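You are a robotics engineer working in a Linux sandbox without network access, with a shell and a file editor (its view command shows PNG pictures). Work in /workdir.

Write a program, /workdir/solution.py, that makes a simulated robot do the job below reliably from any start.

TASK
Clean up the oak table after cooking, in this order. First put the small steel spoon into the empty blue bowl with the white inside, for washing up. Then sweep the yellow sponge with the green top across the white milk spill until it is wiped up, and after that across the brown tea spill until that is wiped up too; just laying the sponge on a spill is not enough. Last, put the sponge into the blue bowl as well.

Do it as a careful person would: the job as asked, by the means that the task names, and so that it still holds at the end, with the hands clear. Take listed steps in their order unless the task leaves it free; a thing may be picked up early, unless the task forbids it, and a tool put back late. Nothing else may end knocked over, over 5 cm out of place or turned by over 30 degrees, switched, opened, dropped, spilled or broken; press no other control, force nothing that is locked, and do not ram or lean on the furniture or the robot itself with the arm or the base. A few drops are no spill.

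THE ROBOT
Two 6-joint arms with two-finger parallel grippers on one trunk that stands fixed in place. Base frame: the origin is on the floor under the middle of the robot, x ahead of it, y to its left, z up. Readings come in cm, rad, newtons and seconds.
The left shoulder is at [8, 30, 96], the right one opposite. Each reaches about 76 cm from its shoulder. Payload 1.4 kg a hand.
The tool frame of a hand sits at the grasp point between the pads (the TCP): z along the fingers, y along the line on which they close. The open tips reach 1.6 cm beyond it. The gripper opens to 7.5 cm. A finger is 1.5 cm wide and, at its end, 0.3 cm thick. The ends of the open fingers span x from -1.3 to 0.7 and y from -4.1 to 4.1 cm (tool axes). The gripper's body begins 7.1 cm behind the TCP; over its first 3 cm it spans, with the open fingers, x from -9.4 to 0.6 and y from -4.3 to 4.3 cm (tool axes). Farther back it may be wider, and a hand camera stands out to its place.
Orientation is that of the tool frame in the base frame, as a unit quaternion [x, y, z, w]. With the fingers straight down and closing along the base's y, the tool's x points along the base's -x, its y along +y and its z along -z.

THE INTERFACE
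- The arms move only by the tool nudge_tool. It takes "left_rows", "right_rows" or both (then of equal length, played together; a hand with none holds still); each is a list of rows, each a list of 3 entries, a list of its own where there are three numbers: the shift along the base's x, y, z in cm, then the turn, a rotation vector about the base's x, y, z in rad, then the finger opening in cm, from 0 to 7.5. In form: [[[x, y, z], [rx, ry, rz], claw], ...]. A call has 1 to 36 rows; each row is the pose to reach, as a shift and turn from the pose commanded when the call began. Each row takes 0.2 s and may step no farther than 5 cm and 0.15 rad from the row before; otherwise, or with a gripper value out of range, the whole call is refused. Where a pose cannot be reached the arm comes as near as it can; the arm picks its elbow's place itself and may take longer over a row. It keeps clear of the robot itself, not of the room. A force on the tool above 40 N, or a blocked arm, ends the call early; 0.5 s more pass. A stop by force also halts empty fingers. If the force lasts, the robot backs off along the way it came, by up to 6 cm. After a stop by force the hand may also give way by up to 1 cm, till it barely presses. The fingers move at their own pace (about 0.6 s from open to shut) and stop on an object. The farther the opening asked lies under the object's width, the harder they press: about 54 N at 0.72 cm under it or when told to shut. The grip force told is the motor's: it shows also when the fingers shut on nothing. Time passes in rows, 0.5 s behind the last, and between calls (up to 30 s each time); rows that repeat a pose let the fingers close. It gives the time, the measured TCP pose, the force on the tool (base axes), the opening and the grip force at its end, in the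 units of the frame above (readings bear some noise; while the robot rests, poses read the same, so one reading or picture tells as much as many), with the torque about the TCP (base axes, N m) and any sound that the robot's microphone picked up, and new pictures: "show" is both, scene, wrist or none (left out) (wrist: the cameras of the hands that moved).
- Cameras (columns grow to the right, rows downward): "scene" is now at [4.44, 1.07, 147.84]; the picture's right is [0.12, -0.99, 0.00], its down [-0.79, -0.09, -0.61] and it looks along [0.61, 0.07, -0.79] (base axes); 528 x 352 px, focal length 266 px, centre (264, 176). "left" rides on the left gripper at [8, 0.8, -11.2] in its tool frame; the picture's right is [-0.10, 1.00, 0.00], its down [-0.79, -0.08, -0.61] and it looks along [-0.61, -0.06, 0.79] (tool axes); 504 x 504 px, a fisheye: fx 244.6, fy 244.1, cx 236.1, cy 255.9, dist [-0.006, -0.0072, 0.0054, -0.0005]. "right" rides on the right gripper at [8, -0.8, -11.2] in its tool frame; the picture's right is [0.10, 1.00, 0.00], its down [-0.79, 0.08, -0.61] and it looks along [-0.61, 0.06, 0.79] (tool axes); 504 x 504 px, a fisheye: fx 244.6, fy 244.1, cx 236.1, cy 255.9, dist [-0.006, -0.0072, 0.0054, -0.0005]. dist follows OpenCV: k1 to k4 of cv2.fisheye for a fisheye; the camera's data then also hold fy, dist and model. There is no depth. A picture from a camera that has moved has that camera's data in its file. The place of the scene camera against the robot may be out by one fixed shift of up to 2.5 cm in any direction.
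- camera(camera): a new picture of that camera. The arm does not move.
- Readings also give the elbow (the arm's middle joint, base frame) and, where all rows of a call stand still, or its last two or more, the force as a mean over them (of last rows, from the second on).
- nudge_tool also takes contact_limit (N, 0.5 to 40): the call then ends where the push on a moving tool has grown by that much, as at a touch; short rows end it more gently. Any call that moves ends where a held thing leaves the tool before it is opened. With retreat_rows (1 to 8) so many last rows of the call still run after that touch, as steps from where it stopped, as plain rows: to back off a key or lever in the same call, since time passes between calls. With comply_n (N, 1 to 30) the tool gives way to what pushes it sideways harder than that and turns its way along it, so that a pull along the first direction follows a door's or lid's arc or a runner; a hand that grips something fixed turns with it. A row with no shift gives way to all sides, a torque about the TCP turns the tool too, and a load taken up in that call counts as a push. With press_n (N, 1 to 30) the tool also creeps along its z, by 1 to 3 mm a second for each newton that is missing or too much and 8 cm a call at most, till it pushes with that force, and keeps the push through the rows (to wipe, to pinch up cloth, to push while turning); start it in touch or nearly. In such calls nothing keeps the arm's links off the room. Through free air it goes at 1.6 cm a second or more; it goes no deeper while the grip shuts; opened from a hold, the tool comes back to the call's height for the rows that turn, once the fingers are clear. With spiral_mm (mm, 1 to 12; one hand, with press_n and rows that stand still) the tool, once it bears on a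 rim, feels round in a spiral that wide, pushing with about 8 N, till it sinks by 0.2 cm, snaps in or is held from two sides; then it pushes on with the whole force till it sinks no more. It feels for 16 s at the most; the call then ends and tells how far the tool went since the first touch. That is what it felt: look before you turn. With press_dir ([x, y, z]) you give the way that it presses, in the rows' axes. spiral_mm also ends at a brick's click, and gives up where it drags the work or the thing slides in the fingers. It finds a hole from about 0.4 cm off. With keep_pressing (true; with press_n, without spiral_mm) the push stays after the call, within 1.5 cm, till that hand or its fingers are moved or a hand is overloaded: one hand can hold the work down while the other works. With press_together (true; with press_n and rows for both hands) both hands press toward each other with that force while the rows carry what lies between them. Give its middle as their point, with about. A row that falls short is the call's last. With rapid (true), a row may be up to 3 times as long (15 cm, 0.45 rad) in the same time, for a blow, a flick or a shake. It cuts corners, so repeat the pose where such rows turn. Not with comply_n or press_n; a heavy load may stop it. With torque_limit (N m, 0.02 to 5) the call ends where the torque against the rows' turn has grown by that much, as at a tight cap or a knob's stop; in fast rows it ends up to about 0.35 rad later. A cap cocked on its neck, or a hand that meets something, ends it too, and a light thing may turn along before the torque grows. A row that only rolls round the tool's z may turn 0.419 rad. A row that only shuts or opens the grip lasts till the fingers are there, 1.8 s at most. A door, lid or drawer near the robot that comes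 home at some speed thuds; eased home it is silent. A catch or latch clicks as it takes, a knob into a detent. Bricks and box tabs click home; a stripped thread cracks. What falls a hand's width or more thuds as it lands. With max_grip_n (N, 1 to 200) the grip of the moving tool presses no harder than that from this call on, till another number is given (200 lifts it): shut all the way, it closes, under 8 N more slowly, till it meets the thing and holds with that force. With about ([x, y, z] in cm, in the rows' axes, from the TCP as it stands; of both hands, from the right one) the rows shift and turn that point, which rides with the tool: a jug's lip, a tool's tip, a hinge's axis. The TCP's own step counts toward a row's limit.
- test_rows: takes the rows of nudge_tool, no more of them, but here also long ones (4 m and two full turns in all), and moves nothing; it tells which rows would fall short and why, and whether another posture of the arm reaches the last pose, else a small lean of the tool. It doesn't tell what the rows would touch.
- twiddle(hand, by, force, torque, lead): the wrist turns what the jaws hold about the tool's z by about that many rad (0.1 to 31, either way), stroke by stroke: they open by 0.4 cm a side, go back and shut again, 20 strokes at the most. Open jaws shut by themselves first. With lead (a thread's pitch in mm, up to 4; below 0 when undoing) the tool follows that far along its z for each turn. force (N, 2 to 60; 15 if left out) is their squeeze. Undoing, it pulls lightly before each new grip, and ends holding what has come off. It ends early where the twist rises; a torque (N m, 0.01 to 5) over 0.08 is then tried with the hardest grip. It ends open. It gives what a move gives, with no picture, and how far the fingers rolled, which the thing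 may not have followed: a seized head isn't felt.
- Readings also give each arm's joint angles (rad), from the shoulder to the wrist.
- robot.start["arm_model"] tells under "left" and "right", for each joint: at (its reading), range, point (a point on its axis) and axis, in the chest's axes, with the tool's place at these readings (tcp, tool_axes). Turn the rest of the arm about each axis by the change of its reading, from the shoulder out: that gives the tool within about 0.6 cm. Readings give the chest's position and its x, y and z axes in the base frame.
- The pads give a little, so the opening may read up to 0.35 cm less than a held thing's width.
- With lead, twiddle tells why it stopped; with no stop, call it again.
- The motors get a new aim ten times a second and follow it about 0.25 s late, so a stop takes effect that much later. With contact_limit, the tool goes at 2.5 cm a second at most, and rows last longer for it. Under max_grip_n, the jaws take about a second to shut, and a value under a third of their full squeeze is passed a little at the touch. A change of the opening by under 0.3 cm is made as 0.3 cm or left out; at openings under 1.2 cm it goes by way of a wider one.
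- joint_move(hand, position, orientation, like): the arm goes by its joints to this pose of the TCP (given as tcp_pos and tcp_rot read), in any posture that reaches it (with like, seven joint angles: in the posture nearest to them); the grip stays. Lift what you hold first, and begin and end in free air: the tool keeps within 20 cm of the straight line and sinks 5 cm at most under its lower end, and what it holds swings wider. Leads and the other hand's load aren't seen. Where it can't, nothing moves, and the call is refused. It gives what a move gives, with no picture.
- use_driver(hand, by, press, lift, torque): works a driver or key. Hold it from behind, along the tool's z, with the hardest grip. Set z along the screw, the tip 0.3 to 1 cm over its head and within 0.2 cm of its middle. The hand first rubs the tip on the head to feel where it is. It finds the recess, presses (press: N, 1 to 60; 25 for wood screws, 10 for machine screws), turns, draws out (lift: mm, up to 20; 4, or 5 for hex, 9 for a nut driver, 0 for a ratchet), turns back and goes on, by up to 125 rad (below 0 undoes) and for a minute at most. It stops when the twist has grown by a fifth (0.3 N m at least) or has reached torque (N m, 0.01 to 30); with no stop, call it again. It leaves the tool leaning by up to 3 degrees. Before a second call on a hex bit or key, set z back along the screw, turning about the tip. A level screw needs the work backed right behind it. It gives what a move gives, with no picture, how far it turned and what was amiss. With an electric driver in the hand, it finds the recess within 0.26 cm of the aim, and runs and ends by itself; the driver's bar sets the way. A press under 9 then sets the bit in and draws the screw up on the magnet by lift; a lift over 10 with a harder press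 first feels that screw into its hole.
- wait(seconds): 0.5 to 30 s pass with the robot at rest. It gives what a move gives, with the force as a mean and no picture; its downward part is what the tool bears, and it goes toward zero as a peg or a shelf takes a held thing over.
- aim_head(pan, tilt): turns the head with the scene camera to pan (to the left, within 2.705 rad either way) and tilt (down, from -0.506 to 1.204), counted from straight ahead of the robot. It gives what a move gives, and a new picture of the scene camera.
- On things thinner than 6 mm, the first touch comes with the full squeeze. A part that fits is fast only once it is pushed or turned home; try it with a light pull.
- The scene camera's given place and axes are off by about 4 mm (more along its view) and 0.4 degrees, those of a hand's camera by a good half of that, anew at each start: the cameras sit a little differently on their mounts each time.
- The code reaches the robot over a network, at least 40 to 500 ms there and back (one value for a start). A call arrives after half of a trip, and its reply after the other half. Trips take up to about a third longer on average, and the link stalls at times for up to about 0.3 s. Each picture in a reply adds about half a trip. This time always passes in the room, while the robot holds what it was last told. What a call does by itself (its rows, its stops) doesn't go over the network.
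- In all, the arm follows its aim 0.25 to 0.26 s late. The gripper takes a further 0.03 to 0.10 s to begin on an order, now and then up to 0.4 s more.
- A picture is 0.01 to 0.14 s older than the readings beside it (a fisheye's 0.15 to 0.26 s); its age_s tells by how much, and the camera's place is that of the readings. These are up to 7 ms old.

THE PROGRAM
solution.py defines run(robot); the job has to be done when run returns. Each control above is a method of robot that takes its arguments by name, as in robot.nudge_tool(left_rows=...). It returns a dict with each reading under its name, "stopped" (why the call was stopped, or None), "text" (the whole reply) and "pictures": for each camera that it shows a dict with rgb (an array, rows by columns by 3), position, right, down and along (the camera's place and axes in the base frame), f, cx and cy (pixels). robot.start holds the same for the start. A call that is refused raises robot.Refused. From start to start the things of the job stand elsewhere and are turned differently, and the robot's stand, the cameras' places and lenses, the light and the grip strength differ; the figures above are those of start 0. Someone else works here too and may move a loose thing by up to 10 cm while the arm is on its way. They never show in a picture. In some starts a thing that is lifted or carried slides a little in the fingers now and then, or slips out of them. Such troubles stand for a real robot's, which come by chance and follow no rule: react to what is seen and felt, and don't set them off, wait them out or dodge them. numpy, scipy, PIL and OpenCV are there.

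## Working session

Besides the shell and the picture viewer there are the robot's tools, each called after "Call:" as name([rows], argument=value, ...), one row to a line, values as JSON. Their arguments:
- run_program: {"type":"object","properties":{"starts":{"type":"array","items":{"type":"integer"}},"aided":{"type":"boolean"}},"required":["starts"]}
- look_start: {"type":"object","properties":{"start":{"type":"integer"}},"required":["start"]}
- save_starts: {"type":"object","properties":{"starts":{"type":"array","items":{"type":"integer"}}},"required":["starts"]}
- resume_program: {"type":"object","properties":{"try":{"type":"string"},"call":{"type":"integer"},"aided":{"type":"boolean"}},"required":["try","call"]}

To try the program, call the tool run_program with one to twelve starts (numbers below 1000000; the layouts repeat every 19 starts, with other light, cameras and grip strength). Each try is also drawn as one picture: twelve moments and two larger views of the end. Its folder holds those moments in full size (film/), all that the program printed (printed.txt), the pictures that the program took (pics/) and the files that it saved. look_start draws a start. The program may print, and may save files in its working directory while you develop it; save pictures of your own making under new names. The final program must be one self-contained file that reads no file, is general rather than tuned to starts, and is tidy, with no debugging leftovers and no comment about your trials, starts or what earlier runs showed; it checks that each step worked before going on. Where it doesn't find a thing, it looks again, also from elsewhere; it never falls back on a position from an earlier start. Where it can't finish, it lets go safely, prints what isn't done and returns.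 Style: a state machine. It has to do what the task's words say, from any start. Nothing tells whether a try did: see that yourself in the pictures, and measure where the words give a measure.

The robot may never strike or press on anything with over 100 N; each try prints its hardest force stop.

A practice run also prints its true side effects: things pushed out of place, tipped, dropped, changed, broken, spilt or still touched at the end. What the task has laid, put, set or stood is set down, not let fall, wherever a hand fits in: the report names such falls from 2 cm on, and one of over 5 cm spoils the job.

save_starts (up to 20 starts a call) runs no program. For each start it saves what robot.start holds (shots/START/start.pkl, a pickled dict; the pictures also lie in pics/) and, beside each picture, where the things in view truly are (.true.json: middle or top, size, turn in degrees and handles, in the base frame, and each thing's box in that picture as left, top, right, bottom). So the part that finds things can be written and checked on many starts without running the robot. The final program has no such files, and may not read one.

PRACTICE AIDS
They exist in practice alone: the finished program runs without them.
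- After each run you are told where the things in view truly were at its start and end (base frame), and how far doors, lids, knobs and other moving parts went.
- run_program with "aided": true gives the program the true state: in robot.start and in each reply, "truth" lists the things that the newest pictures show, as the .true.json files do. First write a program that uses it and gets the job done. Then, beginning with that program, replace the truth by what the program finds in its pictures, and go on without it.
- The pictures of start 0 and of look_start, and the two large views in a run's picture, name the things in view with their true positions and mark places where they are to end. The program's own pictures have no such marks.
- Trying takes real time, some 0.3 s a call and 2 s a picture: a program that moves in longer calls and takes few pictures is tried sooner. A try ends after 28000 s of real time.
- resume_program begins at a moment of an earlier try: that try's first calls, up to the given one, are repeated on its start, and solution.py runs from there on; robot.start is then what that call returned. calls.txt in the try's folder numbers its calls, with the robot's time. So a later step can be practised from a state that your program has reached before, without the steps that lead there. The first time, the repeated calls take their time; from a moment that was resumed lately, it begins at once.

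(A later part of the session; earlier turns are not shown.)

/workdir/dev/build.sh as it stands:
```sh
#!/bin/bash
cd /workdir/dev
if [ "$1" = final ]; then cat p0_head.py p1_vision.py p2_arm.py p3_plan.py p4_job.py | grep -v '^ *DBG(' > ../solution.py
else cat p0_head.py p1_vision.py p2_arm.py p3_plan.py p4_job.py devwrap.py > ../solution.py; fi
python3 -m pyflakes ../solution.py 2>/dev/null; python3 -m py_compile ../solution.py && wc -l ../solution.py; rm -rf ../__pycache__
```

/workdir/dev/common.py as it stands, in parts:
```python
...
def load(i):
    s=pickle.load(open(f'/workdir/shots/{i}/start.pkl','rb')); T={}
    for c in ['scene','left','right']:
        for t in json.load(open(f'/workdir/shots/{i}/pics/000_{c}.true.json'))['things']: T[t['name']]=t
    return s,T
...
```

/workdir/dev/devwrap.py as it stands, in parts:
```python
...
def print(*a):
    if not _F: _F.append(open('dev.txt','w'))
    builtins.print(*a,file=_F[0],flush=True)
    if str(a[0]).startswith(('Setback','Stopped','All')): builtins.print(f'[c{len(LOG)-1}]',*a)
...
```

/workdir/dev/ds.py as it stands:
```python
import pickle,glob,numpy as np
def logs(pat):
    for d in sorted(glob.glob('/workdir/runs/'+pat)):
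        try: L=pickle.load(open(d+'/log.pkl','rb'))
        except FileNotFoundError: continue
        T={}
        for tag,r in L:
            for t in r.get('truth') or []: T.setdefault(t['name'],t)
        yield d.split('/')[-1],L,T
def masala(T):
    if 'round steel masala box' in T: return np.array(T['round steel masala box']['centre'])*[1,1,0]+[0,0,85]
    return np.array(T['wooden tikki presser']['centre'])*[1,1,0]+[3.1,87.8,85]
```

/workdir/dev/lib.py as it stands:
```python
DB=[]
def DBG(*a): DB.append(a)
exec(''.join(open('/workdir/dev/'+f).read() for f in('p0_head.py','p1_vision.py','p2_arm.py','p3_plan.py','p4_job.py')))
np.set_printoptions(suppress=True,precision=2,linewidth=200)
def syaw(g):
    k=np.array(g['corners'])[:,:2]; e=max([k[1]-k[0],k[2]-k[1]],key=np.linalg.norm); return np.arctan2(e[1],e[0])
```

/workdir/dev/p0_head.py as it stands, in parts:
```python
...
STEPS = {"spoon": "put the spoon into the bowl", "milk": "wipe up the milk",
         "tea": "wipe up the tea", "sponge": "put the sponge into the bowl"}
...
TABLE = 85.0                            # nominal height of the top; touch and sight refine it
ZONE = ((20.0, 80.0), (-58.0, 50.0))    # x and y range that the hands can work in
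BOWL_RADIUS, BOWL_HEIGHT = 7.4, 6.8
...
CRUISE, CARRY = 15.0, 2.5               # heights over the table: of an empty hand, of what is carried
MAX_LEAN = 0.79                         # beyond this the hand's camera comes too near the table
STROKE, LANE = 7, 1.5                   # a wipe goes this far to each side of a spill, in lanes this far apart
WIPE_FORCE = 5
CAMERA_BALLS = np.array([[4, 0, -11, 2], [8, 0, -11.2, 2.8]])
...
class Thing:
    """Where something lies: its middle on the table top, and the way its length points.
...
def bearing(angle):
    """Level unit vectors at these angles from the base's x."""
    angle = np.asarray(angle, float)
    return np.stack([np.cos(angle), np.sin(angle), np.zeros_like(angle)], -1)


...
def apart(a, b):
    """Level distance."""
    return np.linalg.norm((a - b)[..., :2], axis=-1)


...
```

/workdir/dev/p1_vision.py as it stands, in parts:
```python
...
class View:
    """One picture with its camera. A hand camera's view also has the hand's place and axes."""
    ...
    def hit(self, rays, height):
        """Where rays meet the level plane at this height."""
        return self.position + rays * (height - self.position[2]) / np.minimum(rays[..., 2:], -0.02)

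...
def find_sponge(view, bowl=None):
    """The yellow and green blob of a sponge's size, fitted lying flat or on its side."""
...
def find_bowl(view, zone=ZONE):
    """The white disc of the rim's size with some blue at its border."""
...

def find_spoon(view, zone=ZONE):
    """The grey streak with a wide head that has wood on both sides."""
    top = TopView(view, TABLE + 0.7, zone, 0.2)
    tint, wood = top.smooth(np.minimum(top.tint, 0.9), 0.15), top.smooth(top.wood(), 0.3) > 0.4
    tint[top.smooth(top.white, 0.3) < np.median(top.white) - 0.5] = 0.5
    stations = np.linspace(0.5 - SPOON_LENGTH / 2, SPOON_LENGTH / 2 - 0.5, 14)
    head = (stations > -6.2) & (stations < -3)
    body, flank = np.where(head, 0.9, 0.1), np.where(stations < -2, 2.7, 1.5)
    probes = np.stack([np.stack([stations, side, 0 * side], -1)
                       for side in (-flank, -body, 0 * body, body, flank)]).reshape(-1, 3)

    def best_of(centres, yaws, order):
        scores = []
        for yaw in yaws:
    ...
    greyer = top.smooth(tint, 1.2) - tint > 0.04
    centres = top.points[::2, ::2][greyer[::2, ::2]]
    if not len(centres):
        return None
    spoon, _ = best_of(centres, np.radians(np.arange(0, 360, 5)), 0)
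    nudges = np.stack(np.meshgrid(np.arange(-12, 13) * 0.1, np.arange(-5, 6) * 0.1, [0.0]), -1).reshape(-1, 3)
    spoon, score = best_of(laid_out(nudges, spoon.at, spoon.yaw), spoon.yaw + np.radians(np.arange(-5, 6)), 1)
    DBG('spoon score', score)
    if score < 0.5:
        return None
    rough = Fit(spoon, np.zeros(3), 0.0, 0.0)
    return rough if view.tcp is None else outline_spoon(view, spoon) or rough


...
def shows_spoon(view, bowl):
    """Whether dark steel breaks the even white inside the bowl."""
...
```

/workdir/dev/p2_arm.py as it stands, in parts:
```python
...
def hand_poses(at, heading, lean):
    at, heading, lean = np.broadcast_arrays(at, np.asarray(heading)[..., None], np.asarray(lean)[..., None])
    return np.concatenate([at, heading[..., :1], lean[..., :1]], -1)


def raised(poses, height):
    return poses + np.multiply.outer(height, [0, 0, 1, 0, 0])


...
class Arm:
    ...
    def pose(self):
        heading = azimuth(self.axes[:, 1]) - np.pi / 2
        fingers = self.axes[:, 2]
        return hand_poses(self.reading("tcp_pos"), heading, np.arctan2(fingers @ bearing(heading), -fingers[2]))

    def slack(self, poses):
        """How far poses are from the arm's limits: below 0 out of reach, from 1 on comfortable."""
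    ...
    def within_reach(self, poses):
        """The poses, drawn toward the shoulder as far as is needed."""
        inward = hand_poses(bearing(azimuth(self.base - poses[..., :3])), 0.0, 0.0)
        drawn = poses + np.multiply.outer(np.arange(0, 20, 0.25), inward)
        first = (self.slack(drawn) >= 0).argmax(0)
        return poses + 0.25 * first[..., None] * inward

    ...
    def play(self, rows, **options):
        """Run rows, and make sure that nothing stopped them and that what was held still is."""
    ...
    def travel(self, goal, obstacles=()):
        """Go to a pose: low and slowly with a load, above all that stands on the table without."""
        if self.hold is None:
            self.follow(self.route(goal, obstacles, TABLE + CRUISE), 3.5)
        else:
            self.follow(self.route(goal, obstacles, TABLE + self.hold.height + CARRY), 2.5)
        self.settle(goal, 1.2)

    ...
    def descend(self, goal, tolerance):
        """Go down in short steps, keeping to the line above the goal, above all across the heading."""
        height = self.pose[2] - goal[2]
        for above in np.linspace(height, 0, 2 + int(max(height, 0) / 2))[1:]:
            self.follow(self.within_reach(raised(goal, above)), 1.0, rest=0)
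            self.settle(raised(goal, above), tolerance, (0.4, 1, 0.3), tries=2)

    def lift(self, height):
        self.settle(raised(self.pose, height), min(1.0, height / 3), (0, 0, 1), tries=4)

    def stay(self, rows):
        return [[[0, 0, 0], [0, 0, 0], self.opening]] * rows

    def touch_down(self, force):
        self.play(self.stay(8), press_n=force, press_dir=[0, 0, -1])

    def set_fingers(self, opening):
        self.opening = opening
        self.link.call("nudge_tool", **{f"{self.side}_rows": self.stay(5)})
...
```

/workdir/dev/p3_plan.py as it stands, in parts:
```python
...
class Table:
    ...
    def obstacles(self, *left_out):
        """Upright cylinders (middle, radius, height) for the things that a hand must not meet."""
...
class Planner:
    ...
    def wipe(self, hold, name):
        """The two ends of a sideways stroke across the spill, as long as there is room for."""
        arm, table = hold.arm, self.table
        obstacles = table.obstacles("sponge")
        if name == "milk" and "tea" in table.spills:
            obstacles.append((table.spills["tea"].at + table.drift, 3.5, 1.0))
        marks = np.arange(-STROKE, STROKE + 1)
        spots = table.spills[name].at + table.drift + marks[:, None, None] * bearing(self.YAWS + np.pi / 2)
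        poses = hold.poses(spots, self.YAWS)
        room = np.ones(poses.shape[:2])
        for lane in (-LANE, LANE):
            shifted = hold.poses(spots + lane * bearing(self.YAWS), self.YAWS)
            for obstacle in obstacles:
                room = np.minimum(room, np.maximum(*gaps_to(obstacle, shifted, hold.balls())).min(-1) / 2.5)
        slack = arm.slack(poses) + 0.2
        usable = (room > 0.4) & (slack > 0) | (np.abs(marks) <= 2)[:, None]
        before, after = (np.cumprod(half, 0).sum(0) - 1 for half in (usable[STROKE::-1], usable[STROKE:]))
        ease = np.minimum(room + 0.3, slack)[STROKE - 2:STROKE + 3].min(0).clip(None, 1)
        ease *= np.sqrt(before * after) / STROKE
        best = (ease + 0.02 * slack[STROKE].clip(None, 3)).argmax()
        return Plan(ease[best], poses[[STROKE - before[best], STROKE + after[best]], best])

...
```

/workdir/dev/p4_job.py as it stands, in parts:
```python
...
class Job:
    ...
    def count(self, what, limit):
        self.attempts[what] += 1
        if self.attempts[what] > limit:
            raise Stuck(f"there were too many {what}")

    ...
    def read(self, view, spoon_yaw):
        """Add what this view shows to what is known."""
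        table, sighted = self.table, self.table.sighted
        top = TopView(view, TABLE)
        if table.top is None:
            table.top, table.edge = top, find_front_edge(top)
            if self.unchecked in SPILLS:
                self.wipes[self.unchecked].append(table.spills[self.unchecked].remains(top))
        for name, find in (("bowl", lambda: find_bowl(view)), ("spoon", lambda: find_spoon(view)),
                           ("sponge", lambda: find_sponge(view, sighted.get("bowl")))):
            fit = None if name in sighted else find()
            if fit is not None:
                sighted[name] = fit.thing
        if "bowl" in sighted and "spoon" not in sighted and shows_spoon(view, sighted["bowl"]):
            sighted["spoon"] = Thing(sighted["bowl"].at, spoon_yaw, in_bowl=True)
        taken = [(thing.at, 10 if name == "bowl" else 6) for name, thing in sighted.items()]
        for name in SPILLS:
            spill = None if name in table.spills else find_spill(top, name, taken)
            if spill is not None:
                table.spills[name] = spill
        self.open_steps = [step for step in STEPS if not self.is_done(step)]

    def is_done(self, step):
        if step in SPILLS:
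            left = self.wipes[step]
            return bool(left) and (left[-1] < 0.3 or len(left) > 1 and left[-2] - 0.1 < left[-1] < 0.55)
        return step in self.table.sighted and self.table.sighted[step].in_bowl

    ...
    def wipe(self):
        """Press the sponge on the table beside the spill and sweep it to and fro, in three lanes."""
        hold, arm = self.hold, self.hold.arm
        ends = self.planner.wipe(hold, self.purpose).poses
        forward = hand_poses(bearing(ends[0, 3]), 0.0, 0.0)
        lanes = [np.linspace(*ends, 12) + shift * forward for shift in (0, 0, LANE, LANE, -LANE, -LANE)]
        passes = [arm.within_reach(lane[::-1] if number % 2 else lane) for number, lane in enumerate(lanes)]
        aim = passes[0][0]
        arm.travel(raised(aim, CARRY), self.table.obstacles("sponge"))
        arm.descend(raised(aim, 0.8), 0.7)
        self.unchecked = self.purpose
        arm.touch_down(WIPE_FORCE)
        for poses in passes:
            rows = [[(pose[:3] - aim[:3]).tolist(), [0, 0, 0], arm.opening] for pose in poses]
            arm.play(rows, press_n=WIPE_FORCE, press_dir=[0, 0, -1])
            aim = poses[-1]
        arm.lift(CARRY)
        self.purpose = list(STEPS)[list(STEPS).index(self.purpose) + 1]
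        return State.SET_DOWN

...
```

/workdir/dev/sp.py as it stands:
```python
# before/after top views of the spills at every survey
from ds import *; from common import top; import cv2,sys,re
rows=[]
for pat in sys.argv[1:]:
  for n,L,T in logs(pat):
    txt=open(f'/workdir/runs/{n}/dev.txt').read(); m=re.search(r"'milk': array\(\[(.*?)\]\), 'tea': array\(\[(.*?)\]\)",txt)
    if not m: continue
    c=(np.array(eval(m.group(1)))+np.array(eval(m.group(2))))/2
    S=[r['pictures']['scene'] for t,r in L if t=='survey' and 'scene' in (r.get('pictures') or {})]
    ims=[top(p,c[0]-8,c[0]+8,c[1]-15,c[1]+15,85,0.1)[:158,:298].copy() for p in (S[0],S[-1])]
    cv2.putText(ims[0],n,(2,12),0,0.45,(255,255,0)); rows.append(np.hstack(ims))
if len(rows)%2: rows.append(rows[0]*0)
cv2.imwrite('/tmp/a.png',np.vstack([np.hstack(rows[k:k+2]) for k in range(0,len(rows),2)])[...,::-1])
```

View /tmp/a.png

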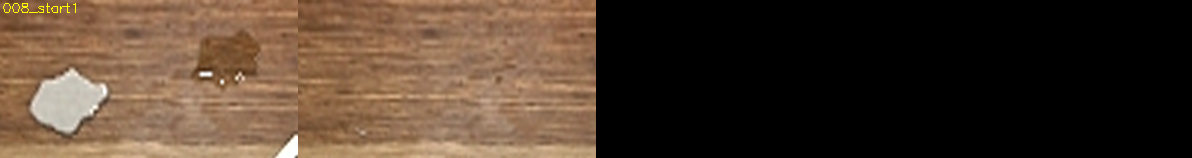

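```bash
cd /workdir/dev; python3 - <<'E'
def sub(f,*pairs):
    s=open(f).read()
    for a,b in pairs:
        assert a in s,(f,a); s=s.replace(a,b)
    open(f,'w').write(s)
open('sub.py','w').write('''def sub(f,*pairs):
    s=open(f).read()
    for a,b in pairs:
        assert s.count(a)==1,(f,s.count(a),a); s=s.replace(a,b)
    open(f,'w').write(s)
def between(f,a,b,new):
    s=open(f).read(); i=s.index(a); j=s.index(b,i); open(f,'w').write(s[:i]+new+s[j:])
''')
exec(open('sub.py').read())
sub('p1_vision.py',("def find_spoon(view, zone=ZONE):","def find_spoon(view, zone=ZONE, bowl=None):"),
("    stations = np.linspace","""    if bowl is not None:
        tint[apart(view.hit(top.points - view.position, TABLE + BOWL_HEIGHT), bowl.at) < BOWL_RADIUS + 0.5] = 0.5
    stations = np.linspace"""),("score < 0.5:","score < 0.55:"))
between('p2_arm.py',"    def lift(self","    def stay(",'''    def lift(self, height):
        """Rise straight up; the first centimetre of the command only takes the load off the joints."""
        goal = self.pose[2] + height
        for extra in (0.7, 0.2, 0.2, 0.2):
            left = goal - self.pose[2]
            if left < min(0.8, height / 3):
                return
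            self.play([[[0, 0, rise], [0, 0, 0], self.opening]
                       for rise in np.linspace(0, left + extra, 3 + int(left / 1.5))[1:].tolist()])

''')
between('p4_job.py',"        forward = hand_poses(bearing(ends","        self.purpose = list(STEPS)",'''        forward = hand_poses(bearing(ends[0, 3]), 0.0, 0.0)
        self.unchecked = self.purpose
        for shift, way in ((0, 1), (-LANE, -1), (LANE, 1)):
            lane = arm.within_reach(np.linspace(*ends[::way], 15) + shift * forward)
            start = lane[1]
            arm.travel(raised(start, CARRY), self.table.obstacles("sponge"))
            arm.descend(raised(start, 0.8), 0.7)
            arm.touch_down(WIPE_FORCE)
            stroke = np.vstack([lane[2:], lane[-1], lane[::-1], lane[0]])
            arm.play([[(pose[:3] - start[:3]).tolist(), [0, 0, 0], arm.opening] for pose in stroke],
                     press_n=WIPE_FORCE, press_dir=[0, 0, -1])
            arm.lift(CARRY)
''')
between('p4_job.py','''        for name, find in (("bowl"''','''        taken = [''','''        finders = {"bowl": lambda: find_bowl(view), "sponge": lambda: find_sponge(view, sighted.get("bowl")),
                   "spoon": lambda: find_spoon(view, ZONE, sighted.get("bowl"))}
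        for name, find in finders.items():
            fit = None if name in sighted else find()
            if fit is not None:
                sighted[name] = fit.thing
        if "bowl" in sighted and "spoon" not in sighted:
            covered = "spoon" not in self.open_steps and self.is_done("sponge")
            if covered or shows_spoon(view, sighted["bowl"]):
                sighted["spoon"] = Thing(sighted["bowl"].at, spoon_yaw, in_bowl=True)
''')
sub('p0_head.py',("STROKE, LANE = 7, 1.5 ","STROKE, LANE = 9, 1.6 "),("WIPE_FORCE = 5","WIPE_FORCE = 3"))
sub('p3_plan.py',("ease *= np.sqrt(before * after) / STROKE","ease *= np.sqrt(np.minimum(before, 7) * np.minimum(after, 7)) / 7"),("best = (ease + 0.02 * slack[STROKE].clip(None, 3)).argmax()","best = (ease + 0.01 * (before + after) + 0.02 * slack[STROKE].clip(None, 3)).argmax()"))
E
cat > ev.py <<'E'
# compact digest of a try's dev log
import sys,re,glob
for d in [x for p in sys.argv[2:] for x in sorted(glob.glob('/workdir/runs/'+p))]:
    print('==',d.split('/')[-1]); keep=sys.argv[1]
    for l in open(d+'/dev.txt'):
        l=re.sub(r'\s+',' ',l.replace('array','').replace(', dtype=float64','').replace(', dtype=float32','')).strip()
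        if keep=='s':
            if l.startswith('spills'): print('  ',l[l.index('left'):])
            elif l.startswith(('hold','Setback','Stopped','All')) or ('reach' in l) or 'sound' in l: print('  ',l[:170])
        elif re.search(keep,l): print('  ',l[:170])
E
./build.sh
```

```text
1198 ../solution.py
```

Call:
run_program(starts=[0,7,17], aided=true)

```text
start 0: the program ran to its end; ended at 305 s after 166 calls; force stops 0; side effects: none; picture: runs/009_start0/film.png
truly, at the start (base frame, cm): steel spice spoon middle [43.5, 3.7, 85.6], turned 16.0 degrees; cereal bowl middle [50.5, -25.2, 88.4], turned -78.0 degrees; sponge middle [48.3, 24.6, 86.6]; salt cup middle [70.6, 45.2, 86.8], turned -90.0 degrees; red chilli powder cup middle [74.0, 38.3, 86.8], turned -90.0 degrees; round steel masala box middle [76.1, 44.3, 86.7], turned -90.0 degrees; turmeric cup middle [74.8, 51.1, 86.8], turned -90.0 degrees; coriander powder cup middle [80.7, 39.6, 86.8], turned -90.0 degrees; dry mango powder cup middle [80.6, 47.0, 86.8], turned -90.0 degrees; wooden tikki presser middle [73.0, -43.5, 90.8], turned -90.0 degrees
truly, at the end (base frame, cm): steel spice spoon middle [53.1, -24.5, 89.5], turned 16.0 degrees; cereal bowl middle [50.5, -25.2, 88.4], turned -78.0 degrees; sponge middle [49.8, -25.4, 90.5]
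[c116] Setback: the right hand does not see the sponge as it was.
[c126] Setback: the right hand does not see the sponge as it was.
[c136] Setback: the right hand does not see the sponge as it was.
[c166] All is done.

start 7: the program ran to its end; ended at 284 s after 148 calls; force stops 0; side effects: none; picture: runs/009_start7/film.png
truly, at the start (base frame, cm): steel spice spoon middle [33.6, -15.2, 85.6], turned -82.0 degrees; cereal bowl middle [49.5, -13.8, 88.4], turned 71.0 degrees; sponge middle [40.4, 10.6, 86.6]; red chilli powder cup middle [64.0, 38.3, 86.8], turned -90.0 degrees; salt cup middle [60.6, 45.2, 86.8], turned -90.0 degrees; wooden tikki presser middle [63.0, -43.5, 90.8], turned -90.0 degrees; long dried red chilli middle [68.9, -21.5, 85.5], turned -90.0 degrees; round steel masala box middle [66.1, 44.3, 86.7], turned -90.0 degrees; coriander powder cup middle [70.7, 39.6, 86.8], turned -90.0 degrees; turmeric cup middle [64.8, 51.1, 86.8], turned -90.0 degrees; dry mango powder cup middle [70.6, 47.0, 86.8], turned -90.0 degrees; curled dried red chilli middle [79.3, -21.4, 85.7], turned -90.0 degrees; round wooden board middle [68.0, -61.0, 86.0], turned -70.0 degrees; boiled round knobbed arbi middle [77.5, 9.2, 88.4]; leaf-shaped steel bowl middle [78.0, 9.8, 87.6], turned -90.0 degrees; boiled oval cream arbi middle [80.3, 13.4, 87.1]
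truly, at the end (base frame, cm): steel spice spoon middle [52.1, -12.7, 89.6], turned 20.0 degrees; cereal bowl middle [49.5, -13.8, 88.4], turned 71.0 degrees; sponge middle [49.5, -13.9, 90.3]; salt cup middle [60.6, 45.2, 86.8], turned -90.0 degrees; wooden tikki presser middle [63.0, -43.5, 90.8], turned -90.0 degrees; red chilli powder cup middle [64.0, 38.3, 86.8], turned -90.0 degrees; turmeric cup middle [64.8, 51.1, 86.8], turned -90.0 degrees; round steel masala box middle [66.1, 44.3, 86.7], turned -90.0 degrees
[c9] Setback: the spoon has moved.
[c148] All is done.

start 17: the program ran to its end; ended at 77 s after 44 calls; force stops 0; side effects: sponge was laid on the spill, not wiped over it; picture: runs/009_start17/film.png
truly, at the start (base frame, cm): steel spice spoon middle [62.1, -11.0, 85.6], turned -2.0 degrees; cereal bowl middle [49.2, -25.5, 88.4], turned -9.0 degrees; sponge middle [40.8, 3.7, 86.6]; salt cup middle [70.6, 40.2, 86.8], turned -90.0 degrees; red chilli powder cup middle [74.0, 33.3, 86.8], turned -90.0 degrees; round steel masala box middle [76.1, 39.3, 86.7], turned -90.0 degrees; turmeric cup middle [74.8, 46.1, 86.8], turned -90.0 degrees; coriander powder cup middle [80.7, 34.6, 86.8], turned -90.0 degrees; dry mango powder cup middle [80.6, 42.0, 86.8], turned -90.0 degrees
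truly, at the end (base frame, cm): steel spice spoon middle [52.2, -25.0, 89.6], turned 11.0 degrees; cereal bowl middle [49.2, -25.5, 88.4], turned -8.0 degrees; sponge middle [40.8, 3.7, 86.6]
[c44] Stopped, since neither hand can get at the spoon. Not done: put the spoon into the bowl; wipe up the milk; wipe up the tea; put the sponge into the bowl.
```

```bash
cd /workdir/dev; python3 ev.py s '009_*'; python3 sp.py '009_*'; tail -22 ../runs/009_start17/dev.txt | cut -c1-150| sed 's/  */ /g'; grep -B8 Setback ../runs/009_start7/dev.txt | cut -c1-150| sed 's/  */ /g';  grep -m1 -B9 Setback ../runs/009_start0/dev.txt | cut -c1-150| sed 's/  */ /g'
```

```text
== 009_start0
   left {'milk': ([]), 'tea': ([])} drift [0. 0.]
   hold spoon right turn 0.0 lean 20 True
   left {'milk': ([]), 'tea': ([])} drift [ 1.62 -0.1 ]
   hold sponge left turn 3.1 lean 35 True
   left {'milk': ([-0.02]), 'tea': ([])} drift [1.36 0.36]
   hold sponge left turn 3.1 lean 45 True
   left {'milk': ([-0.02]), 'tea': ([-0.03])} drift [1.12 0.2 ]
   hold sponge right turn 0.0 lean 45 True
   Setback: the right hand does not see the sponge as it was.
   left {'milk': ([-0.02]), 'tea': ([-0.03])} drift [1.12 0.2 ]
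   hold sponge right turn 0.0 lean 45 True
   Setback: the right hand does not see the sponge as it was.
   left {'milk': ([-0.02]), 'tea': ([-0.03])} drift [1.12 0.2 ]
   hold sponge right turn 0.0 lean 45 True
   Setback: the right hand does not see the sponge as it was.
   left {'milk': ([-0.02]), 'tea': ([-0.03])} drift [1.12 0.2 ]
   hold sponge right turn 0.0 lean 45 True
   left {'milk': ([-0.02]), 'tea': ([-0.03])} drift [1.24 0.02]
   All is done.
== 009_start17
   left {'milk': ([]), 'tea': ([])} drift [0. 0.]
   hold spoon right turn 0.0 lean 45 False
   left {'milk': ([]), 'tea': ([])} drift [-1.87 2.51]
   hold spoon right turn 0.0 lean 20 True
   Stopped, since neither hand can get at the spoon. Not done: put the spoon into the bowl; wipe up the milk; wipe up the tea; put the sponge into the bowl.
== 009_start7
   left {'milk': ([]), 'tea': ([])} drift [0. 0.]
   hold spoon right turn 3.1 lean 30 True
   Setback: the spoon has moved.
   left {'milk': ([]), 'tea': ([])} drift [0. 0.]
   hold spoon right turn 0.0 lean 20 True
   left {'milk': ([]), 'tea': ([])} drift [-0.53 -0.36]
   hold sponge left turn 0.0 lean 25 True
   left {'milk': ([0.06]), 'tea': ([])} drift [-0.67 -0.29]
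   hold sponge left turn 3.1 lean 35 True
   left {'milk': ([0.06]), 'tea': ([0.01])} drift [-0.72 -0. ]
   hold sponge right turn 3.1 lean 40 True
   left {'milk': ([0.06]), 'tea': ([0.01])} drift [-0.72 -0.36]
   All is done.
 look c29 spoon [48.74 -9.75] 2 moved 0.2 tilt [-1.8 1.3] rise -0.9 misfit 0.8 err [-0.26 0.25] z85.6
 c30 t56.0 r n2 d[ 0.2 -0.1 -1.2] -> [50.95 -9.67 89.3 ] h2 l21 F[-6.9, -2.6, -0.8] op4.51 g0.1 
 c31 t57.0 r n2 d[ 0.1 0. -1.5] -> [51.21 -9.6 88.09] h2 l21 F[-1.2, 1.0, 1.5] op4.51 g0.0 
 c32 t59.2 r n8 P d[0 0 0] -> [51.31 -9.63 87.03] h2 l21 F[4.4, 3.5, 5.7] op4.51 g0.0 
 c33 t61.2 r n5 d[0 0 0] -> [51.31 -9.8 87. ] h2 l21 F[-1.9, -1.1, 3.2] op1.21 g55.8 
 c34 t62.5 r n3 d[0. 0. 3.2] -> [51.21 -9.81 89.17] h2 l20 F[-2.3, -0.9, -1.2] op1.21 g56.8 
STATE stow call 34 spoon
 c35 t64.9 r n9 d[ 0.3 -14.3 9.8] -> [ 51.56 -23.89 98.42] h10 l34 F[8.3, 1.1, 0.6] op1.21 g55.8 
 # bowl score 0.98
 look c36 bowl [ 49.17 -25.17] -1 moved 1.3 tilt [1.5 1.4] rise -0.3 misfit 0.3 err [-0.03 0.33] z88.4
 c37 t66.2 r n2 d[ 1.2 -0.7 -1. ] -> [ 52.53 -24.63 98.29] h10 l36 F[-4.3, -0.1, 0.0] op1.21 g55.6 
 c38 t67.2 r n2 d[ 0.2 0.1 -1.7] -> [ 52.75 -24.58 96.38] h10 l35 F[-1.8, 0.3, 1.7] op1.21 g55.6 
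 c39 t68.2 r n2 d[-0. 0. -1.6] -> [ 52.72 -24.6 94.74] h10 l35 F[1.9, -0.2, 0.7] op1.21 g55.4 
 c40 t69.2 r n2 d[ 0. 0.1 -1.7] -> [ 52.73 -24.58 93.45] h10 l35 F[-0.4, -0.2, 2.1] op1.21 g55.9 
 c41 t71.0 r n5 d[0 0 0] -> [ 52.72 -24.56 93.4 ] h10 l35 F[-0.3, 0.6, 1.6] op2.81 g0.0 
 c42 t73.1 r n7 d[0. 0. 6.] -> [ 52.75 -24.53 98.11] h10 l34 F[1.0, 0.0, -2.6] op2.81 g0.1 
STATE survey call 42 spoon
 c43 t76.1 r n12 d[-24.8 -20.5 4.9] -> [ 28.13 -44.87 103.29] h-29 l17 F[0.9, 0.9, -2.3] op2.81 g0.1 
 # bowl score 0.98
 # spoon score 0.56
STATE recover call 44 spoon
Stopped, since neither hand can get at the spoon. Not done: put the spoon into the bowl; wipe up the milk; wipe up the tea; put the sponge into the bo
 c4 t16.4 r n25 d[ 6.6 27.9 -9.4] -> [ 34.62 -17.36 93.97] h-264 l30 F[0.9, -0.6, 2.1] op7.49 g0.0 
 # spoon score 0.85
 look c5 spoon [ 33.77 -15.75] 277 moved 1.3 tilt [ 3.3 -3.1] rise -1.2 misfit 0.6 err [ 0.17 -0.55] z85.6
 c6 t18.3 r n2 d[-0.6 -0.7 -1.6] -> [ 33.92 -17.76 92.17] h-263 l30 F[2.1, 0.5, 2.0] op7.49 g0.1 
 c7 t19.4 r n2 d[ 0.1 -0.3 -1.3] -> [ 34.26 -18.08 91.08] h-263 l30 F[0.5, 2.3, 2.3] op7.49 g0.0 
 c8 t20.4 r n2 d[-0.2 0. -1.8] -> [ 33.99 -18.01 89.36] h-263 l30 F[1.0, 0.0, 2.2] op7.49 g0.0 
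 # spoon score 0.76
 look c9 spoon [ 29.52 -22.73] 287 moved 8.2 tilt [0. 0.] rise 0.0 misfit 0.0 err [-0.88 0.87] z85.6
Setback: the spoon has moved.
 seen spoon [ 49.57 -25.33] 10 in err [-3.53 -0.73] z89.5
 spills {'milk': array([60.78, 17.37]), 'tea': array([65.42, 1.67])} left {'milk': array([-0.02], dtype=float32), 'tea': array([-0.03], dtype=float3
 hold sponge right turn 0.0 lean 45 True
STATE pick call 110 sponge
 c111 t212.2 r n21 d[26. 49.7 -9. ] -> [54.01 4.86 95.73] h1 l45 F[0.5, 1.3, 1.2] op7.5 g0.2 
 look c112 sponge [56.35 3.86] -2 moved 1.0 tilt [-1.8 -4.5] rise 0.4 misfit 0.7 err [ 0.85 -1.04] z86.6
 c113 t213.4 r n2 d[ 0.3 -0.9 -1.6] -> [54.15 4.14 93.56] h-2 l45 F[1.7, 1.2, 1.0] op7.5 g0.0 
 c114 t214.4 r n2 d[ 0.2 -0.2 -1. ] -> [54.37 3.98 92.98] h-2 l45 F[2.2, 2.9, 3.2] op7.5 g0.0 
 c115 t215.4 r n2 d[-0. -0. -2.] -> [54.39 3.93 90.51] h-3 l45 F[7.7, 6.9, 0.8] op7.5 g0.0 
Setback: the right hand does not see the sponge as it was.
```

View /tmp/a.png

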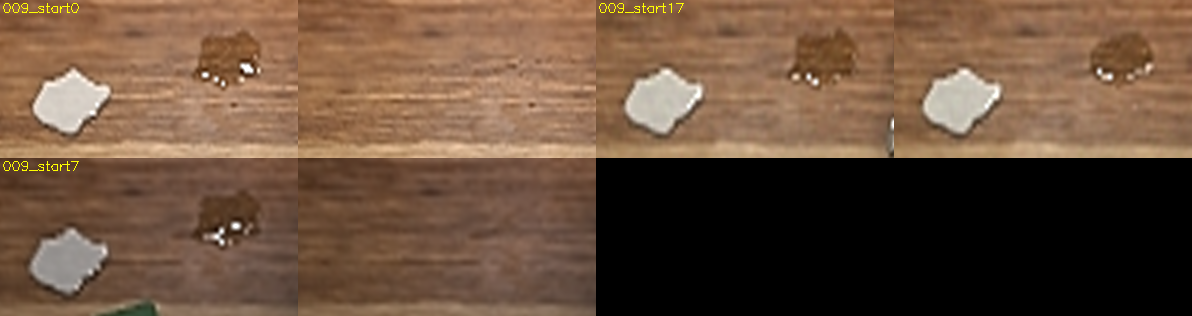

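```bash
cd /workdir/dev; cat >> lib.py <<'E'
def hview(r,side): return View(r['pictures'][side],np.array(r[side+'_tcp_pos']),Rotation.from_quat(r[side+'_tcp_rot']).as_matrix())
def getlog(n):
    import pickle; return pickle.load(open(f'/workdir/runs/{n}/log.pkl','rb'))
E
cat > t11.py <<'E'
from lib import *; from common import top as topim
r=getlog('009_start17')[44][1]; v=View(r['pictures']['scene']); f=find_spoon(v,ZONE,find_bowl(v).thing); print(f); a=f.thing.at
ims=[cv2.resize(topim(r['pictures']['scene'],a[0]-12,a[0]+12,a[1]-12,a[1]+12,85.7,0.1),(330,330))]
r=getlog('009_start0')[116][1]; print(r.keys()); ims.append(cv2.resize(r['pictures']['right']['rgb'],(330,330)))
for n,j in(('005_start12',16),('005_start5',16),('005_start12',29),('005_start5',29),('005_start5',13)): ims.append(cv2.resize(getlog(n)[j][1]['pictures']['right']['rgb'],(330,330)))
ims.append(cv2.resize([r for t,r in getlog('009_start7') if t=='stow' and r.get('pictures')][-1]['pictures']['right']['rgb'],(330,330)))
cv2.imwrite('/tmp/a.png',np.vstack([np.hstack(ims[:4]),np.hstack(ims[4:])])[...,::-1])
E
python3 t11.py
```

```text
Fit(thing=Thing(at=array([ 69.26, -56.41,  85.  ]), yaw=np.float64(4.6600291028248595), on_side=False, in_bowl=False), tilt=array([0., 0., 0.]), rise=0.0, misfit=0.0)
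dict_keys(['stopped', 'text', 'taken', 'truth', 'pictures'])
```

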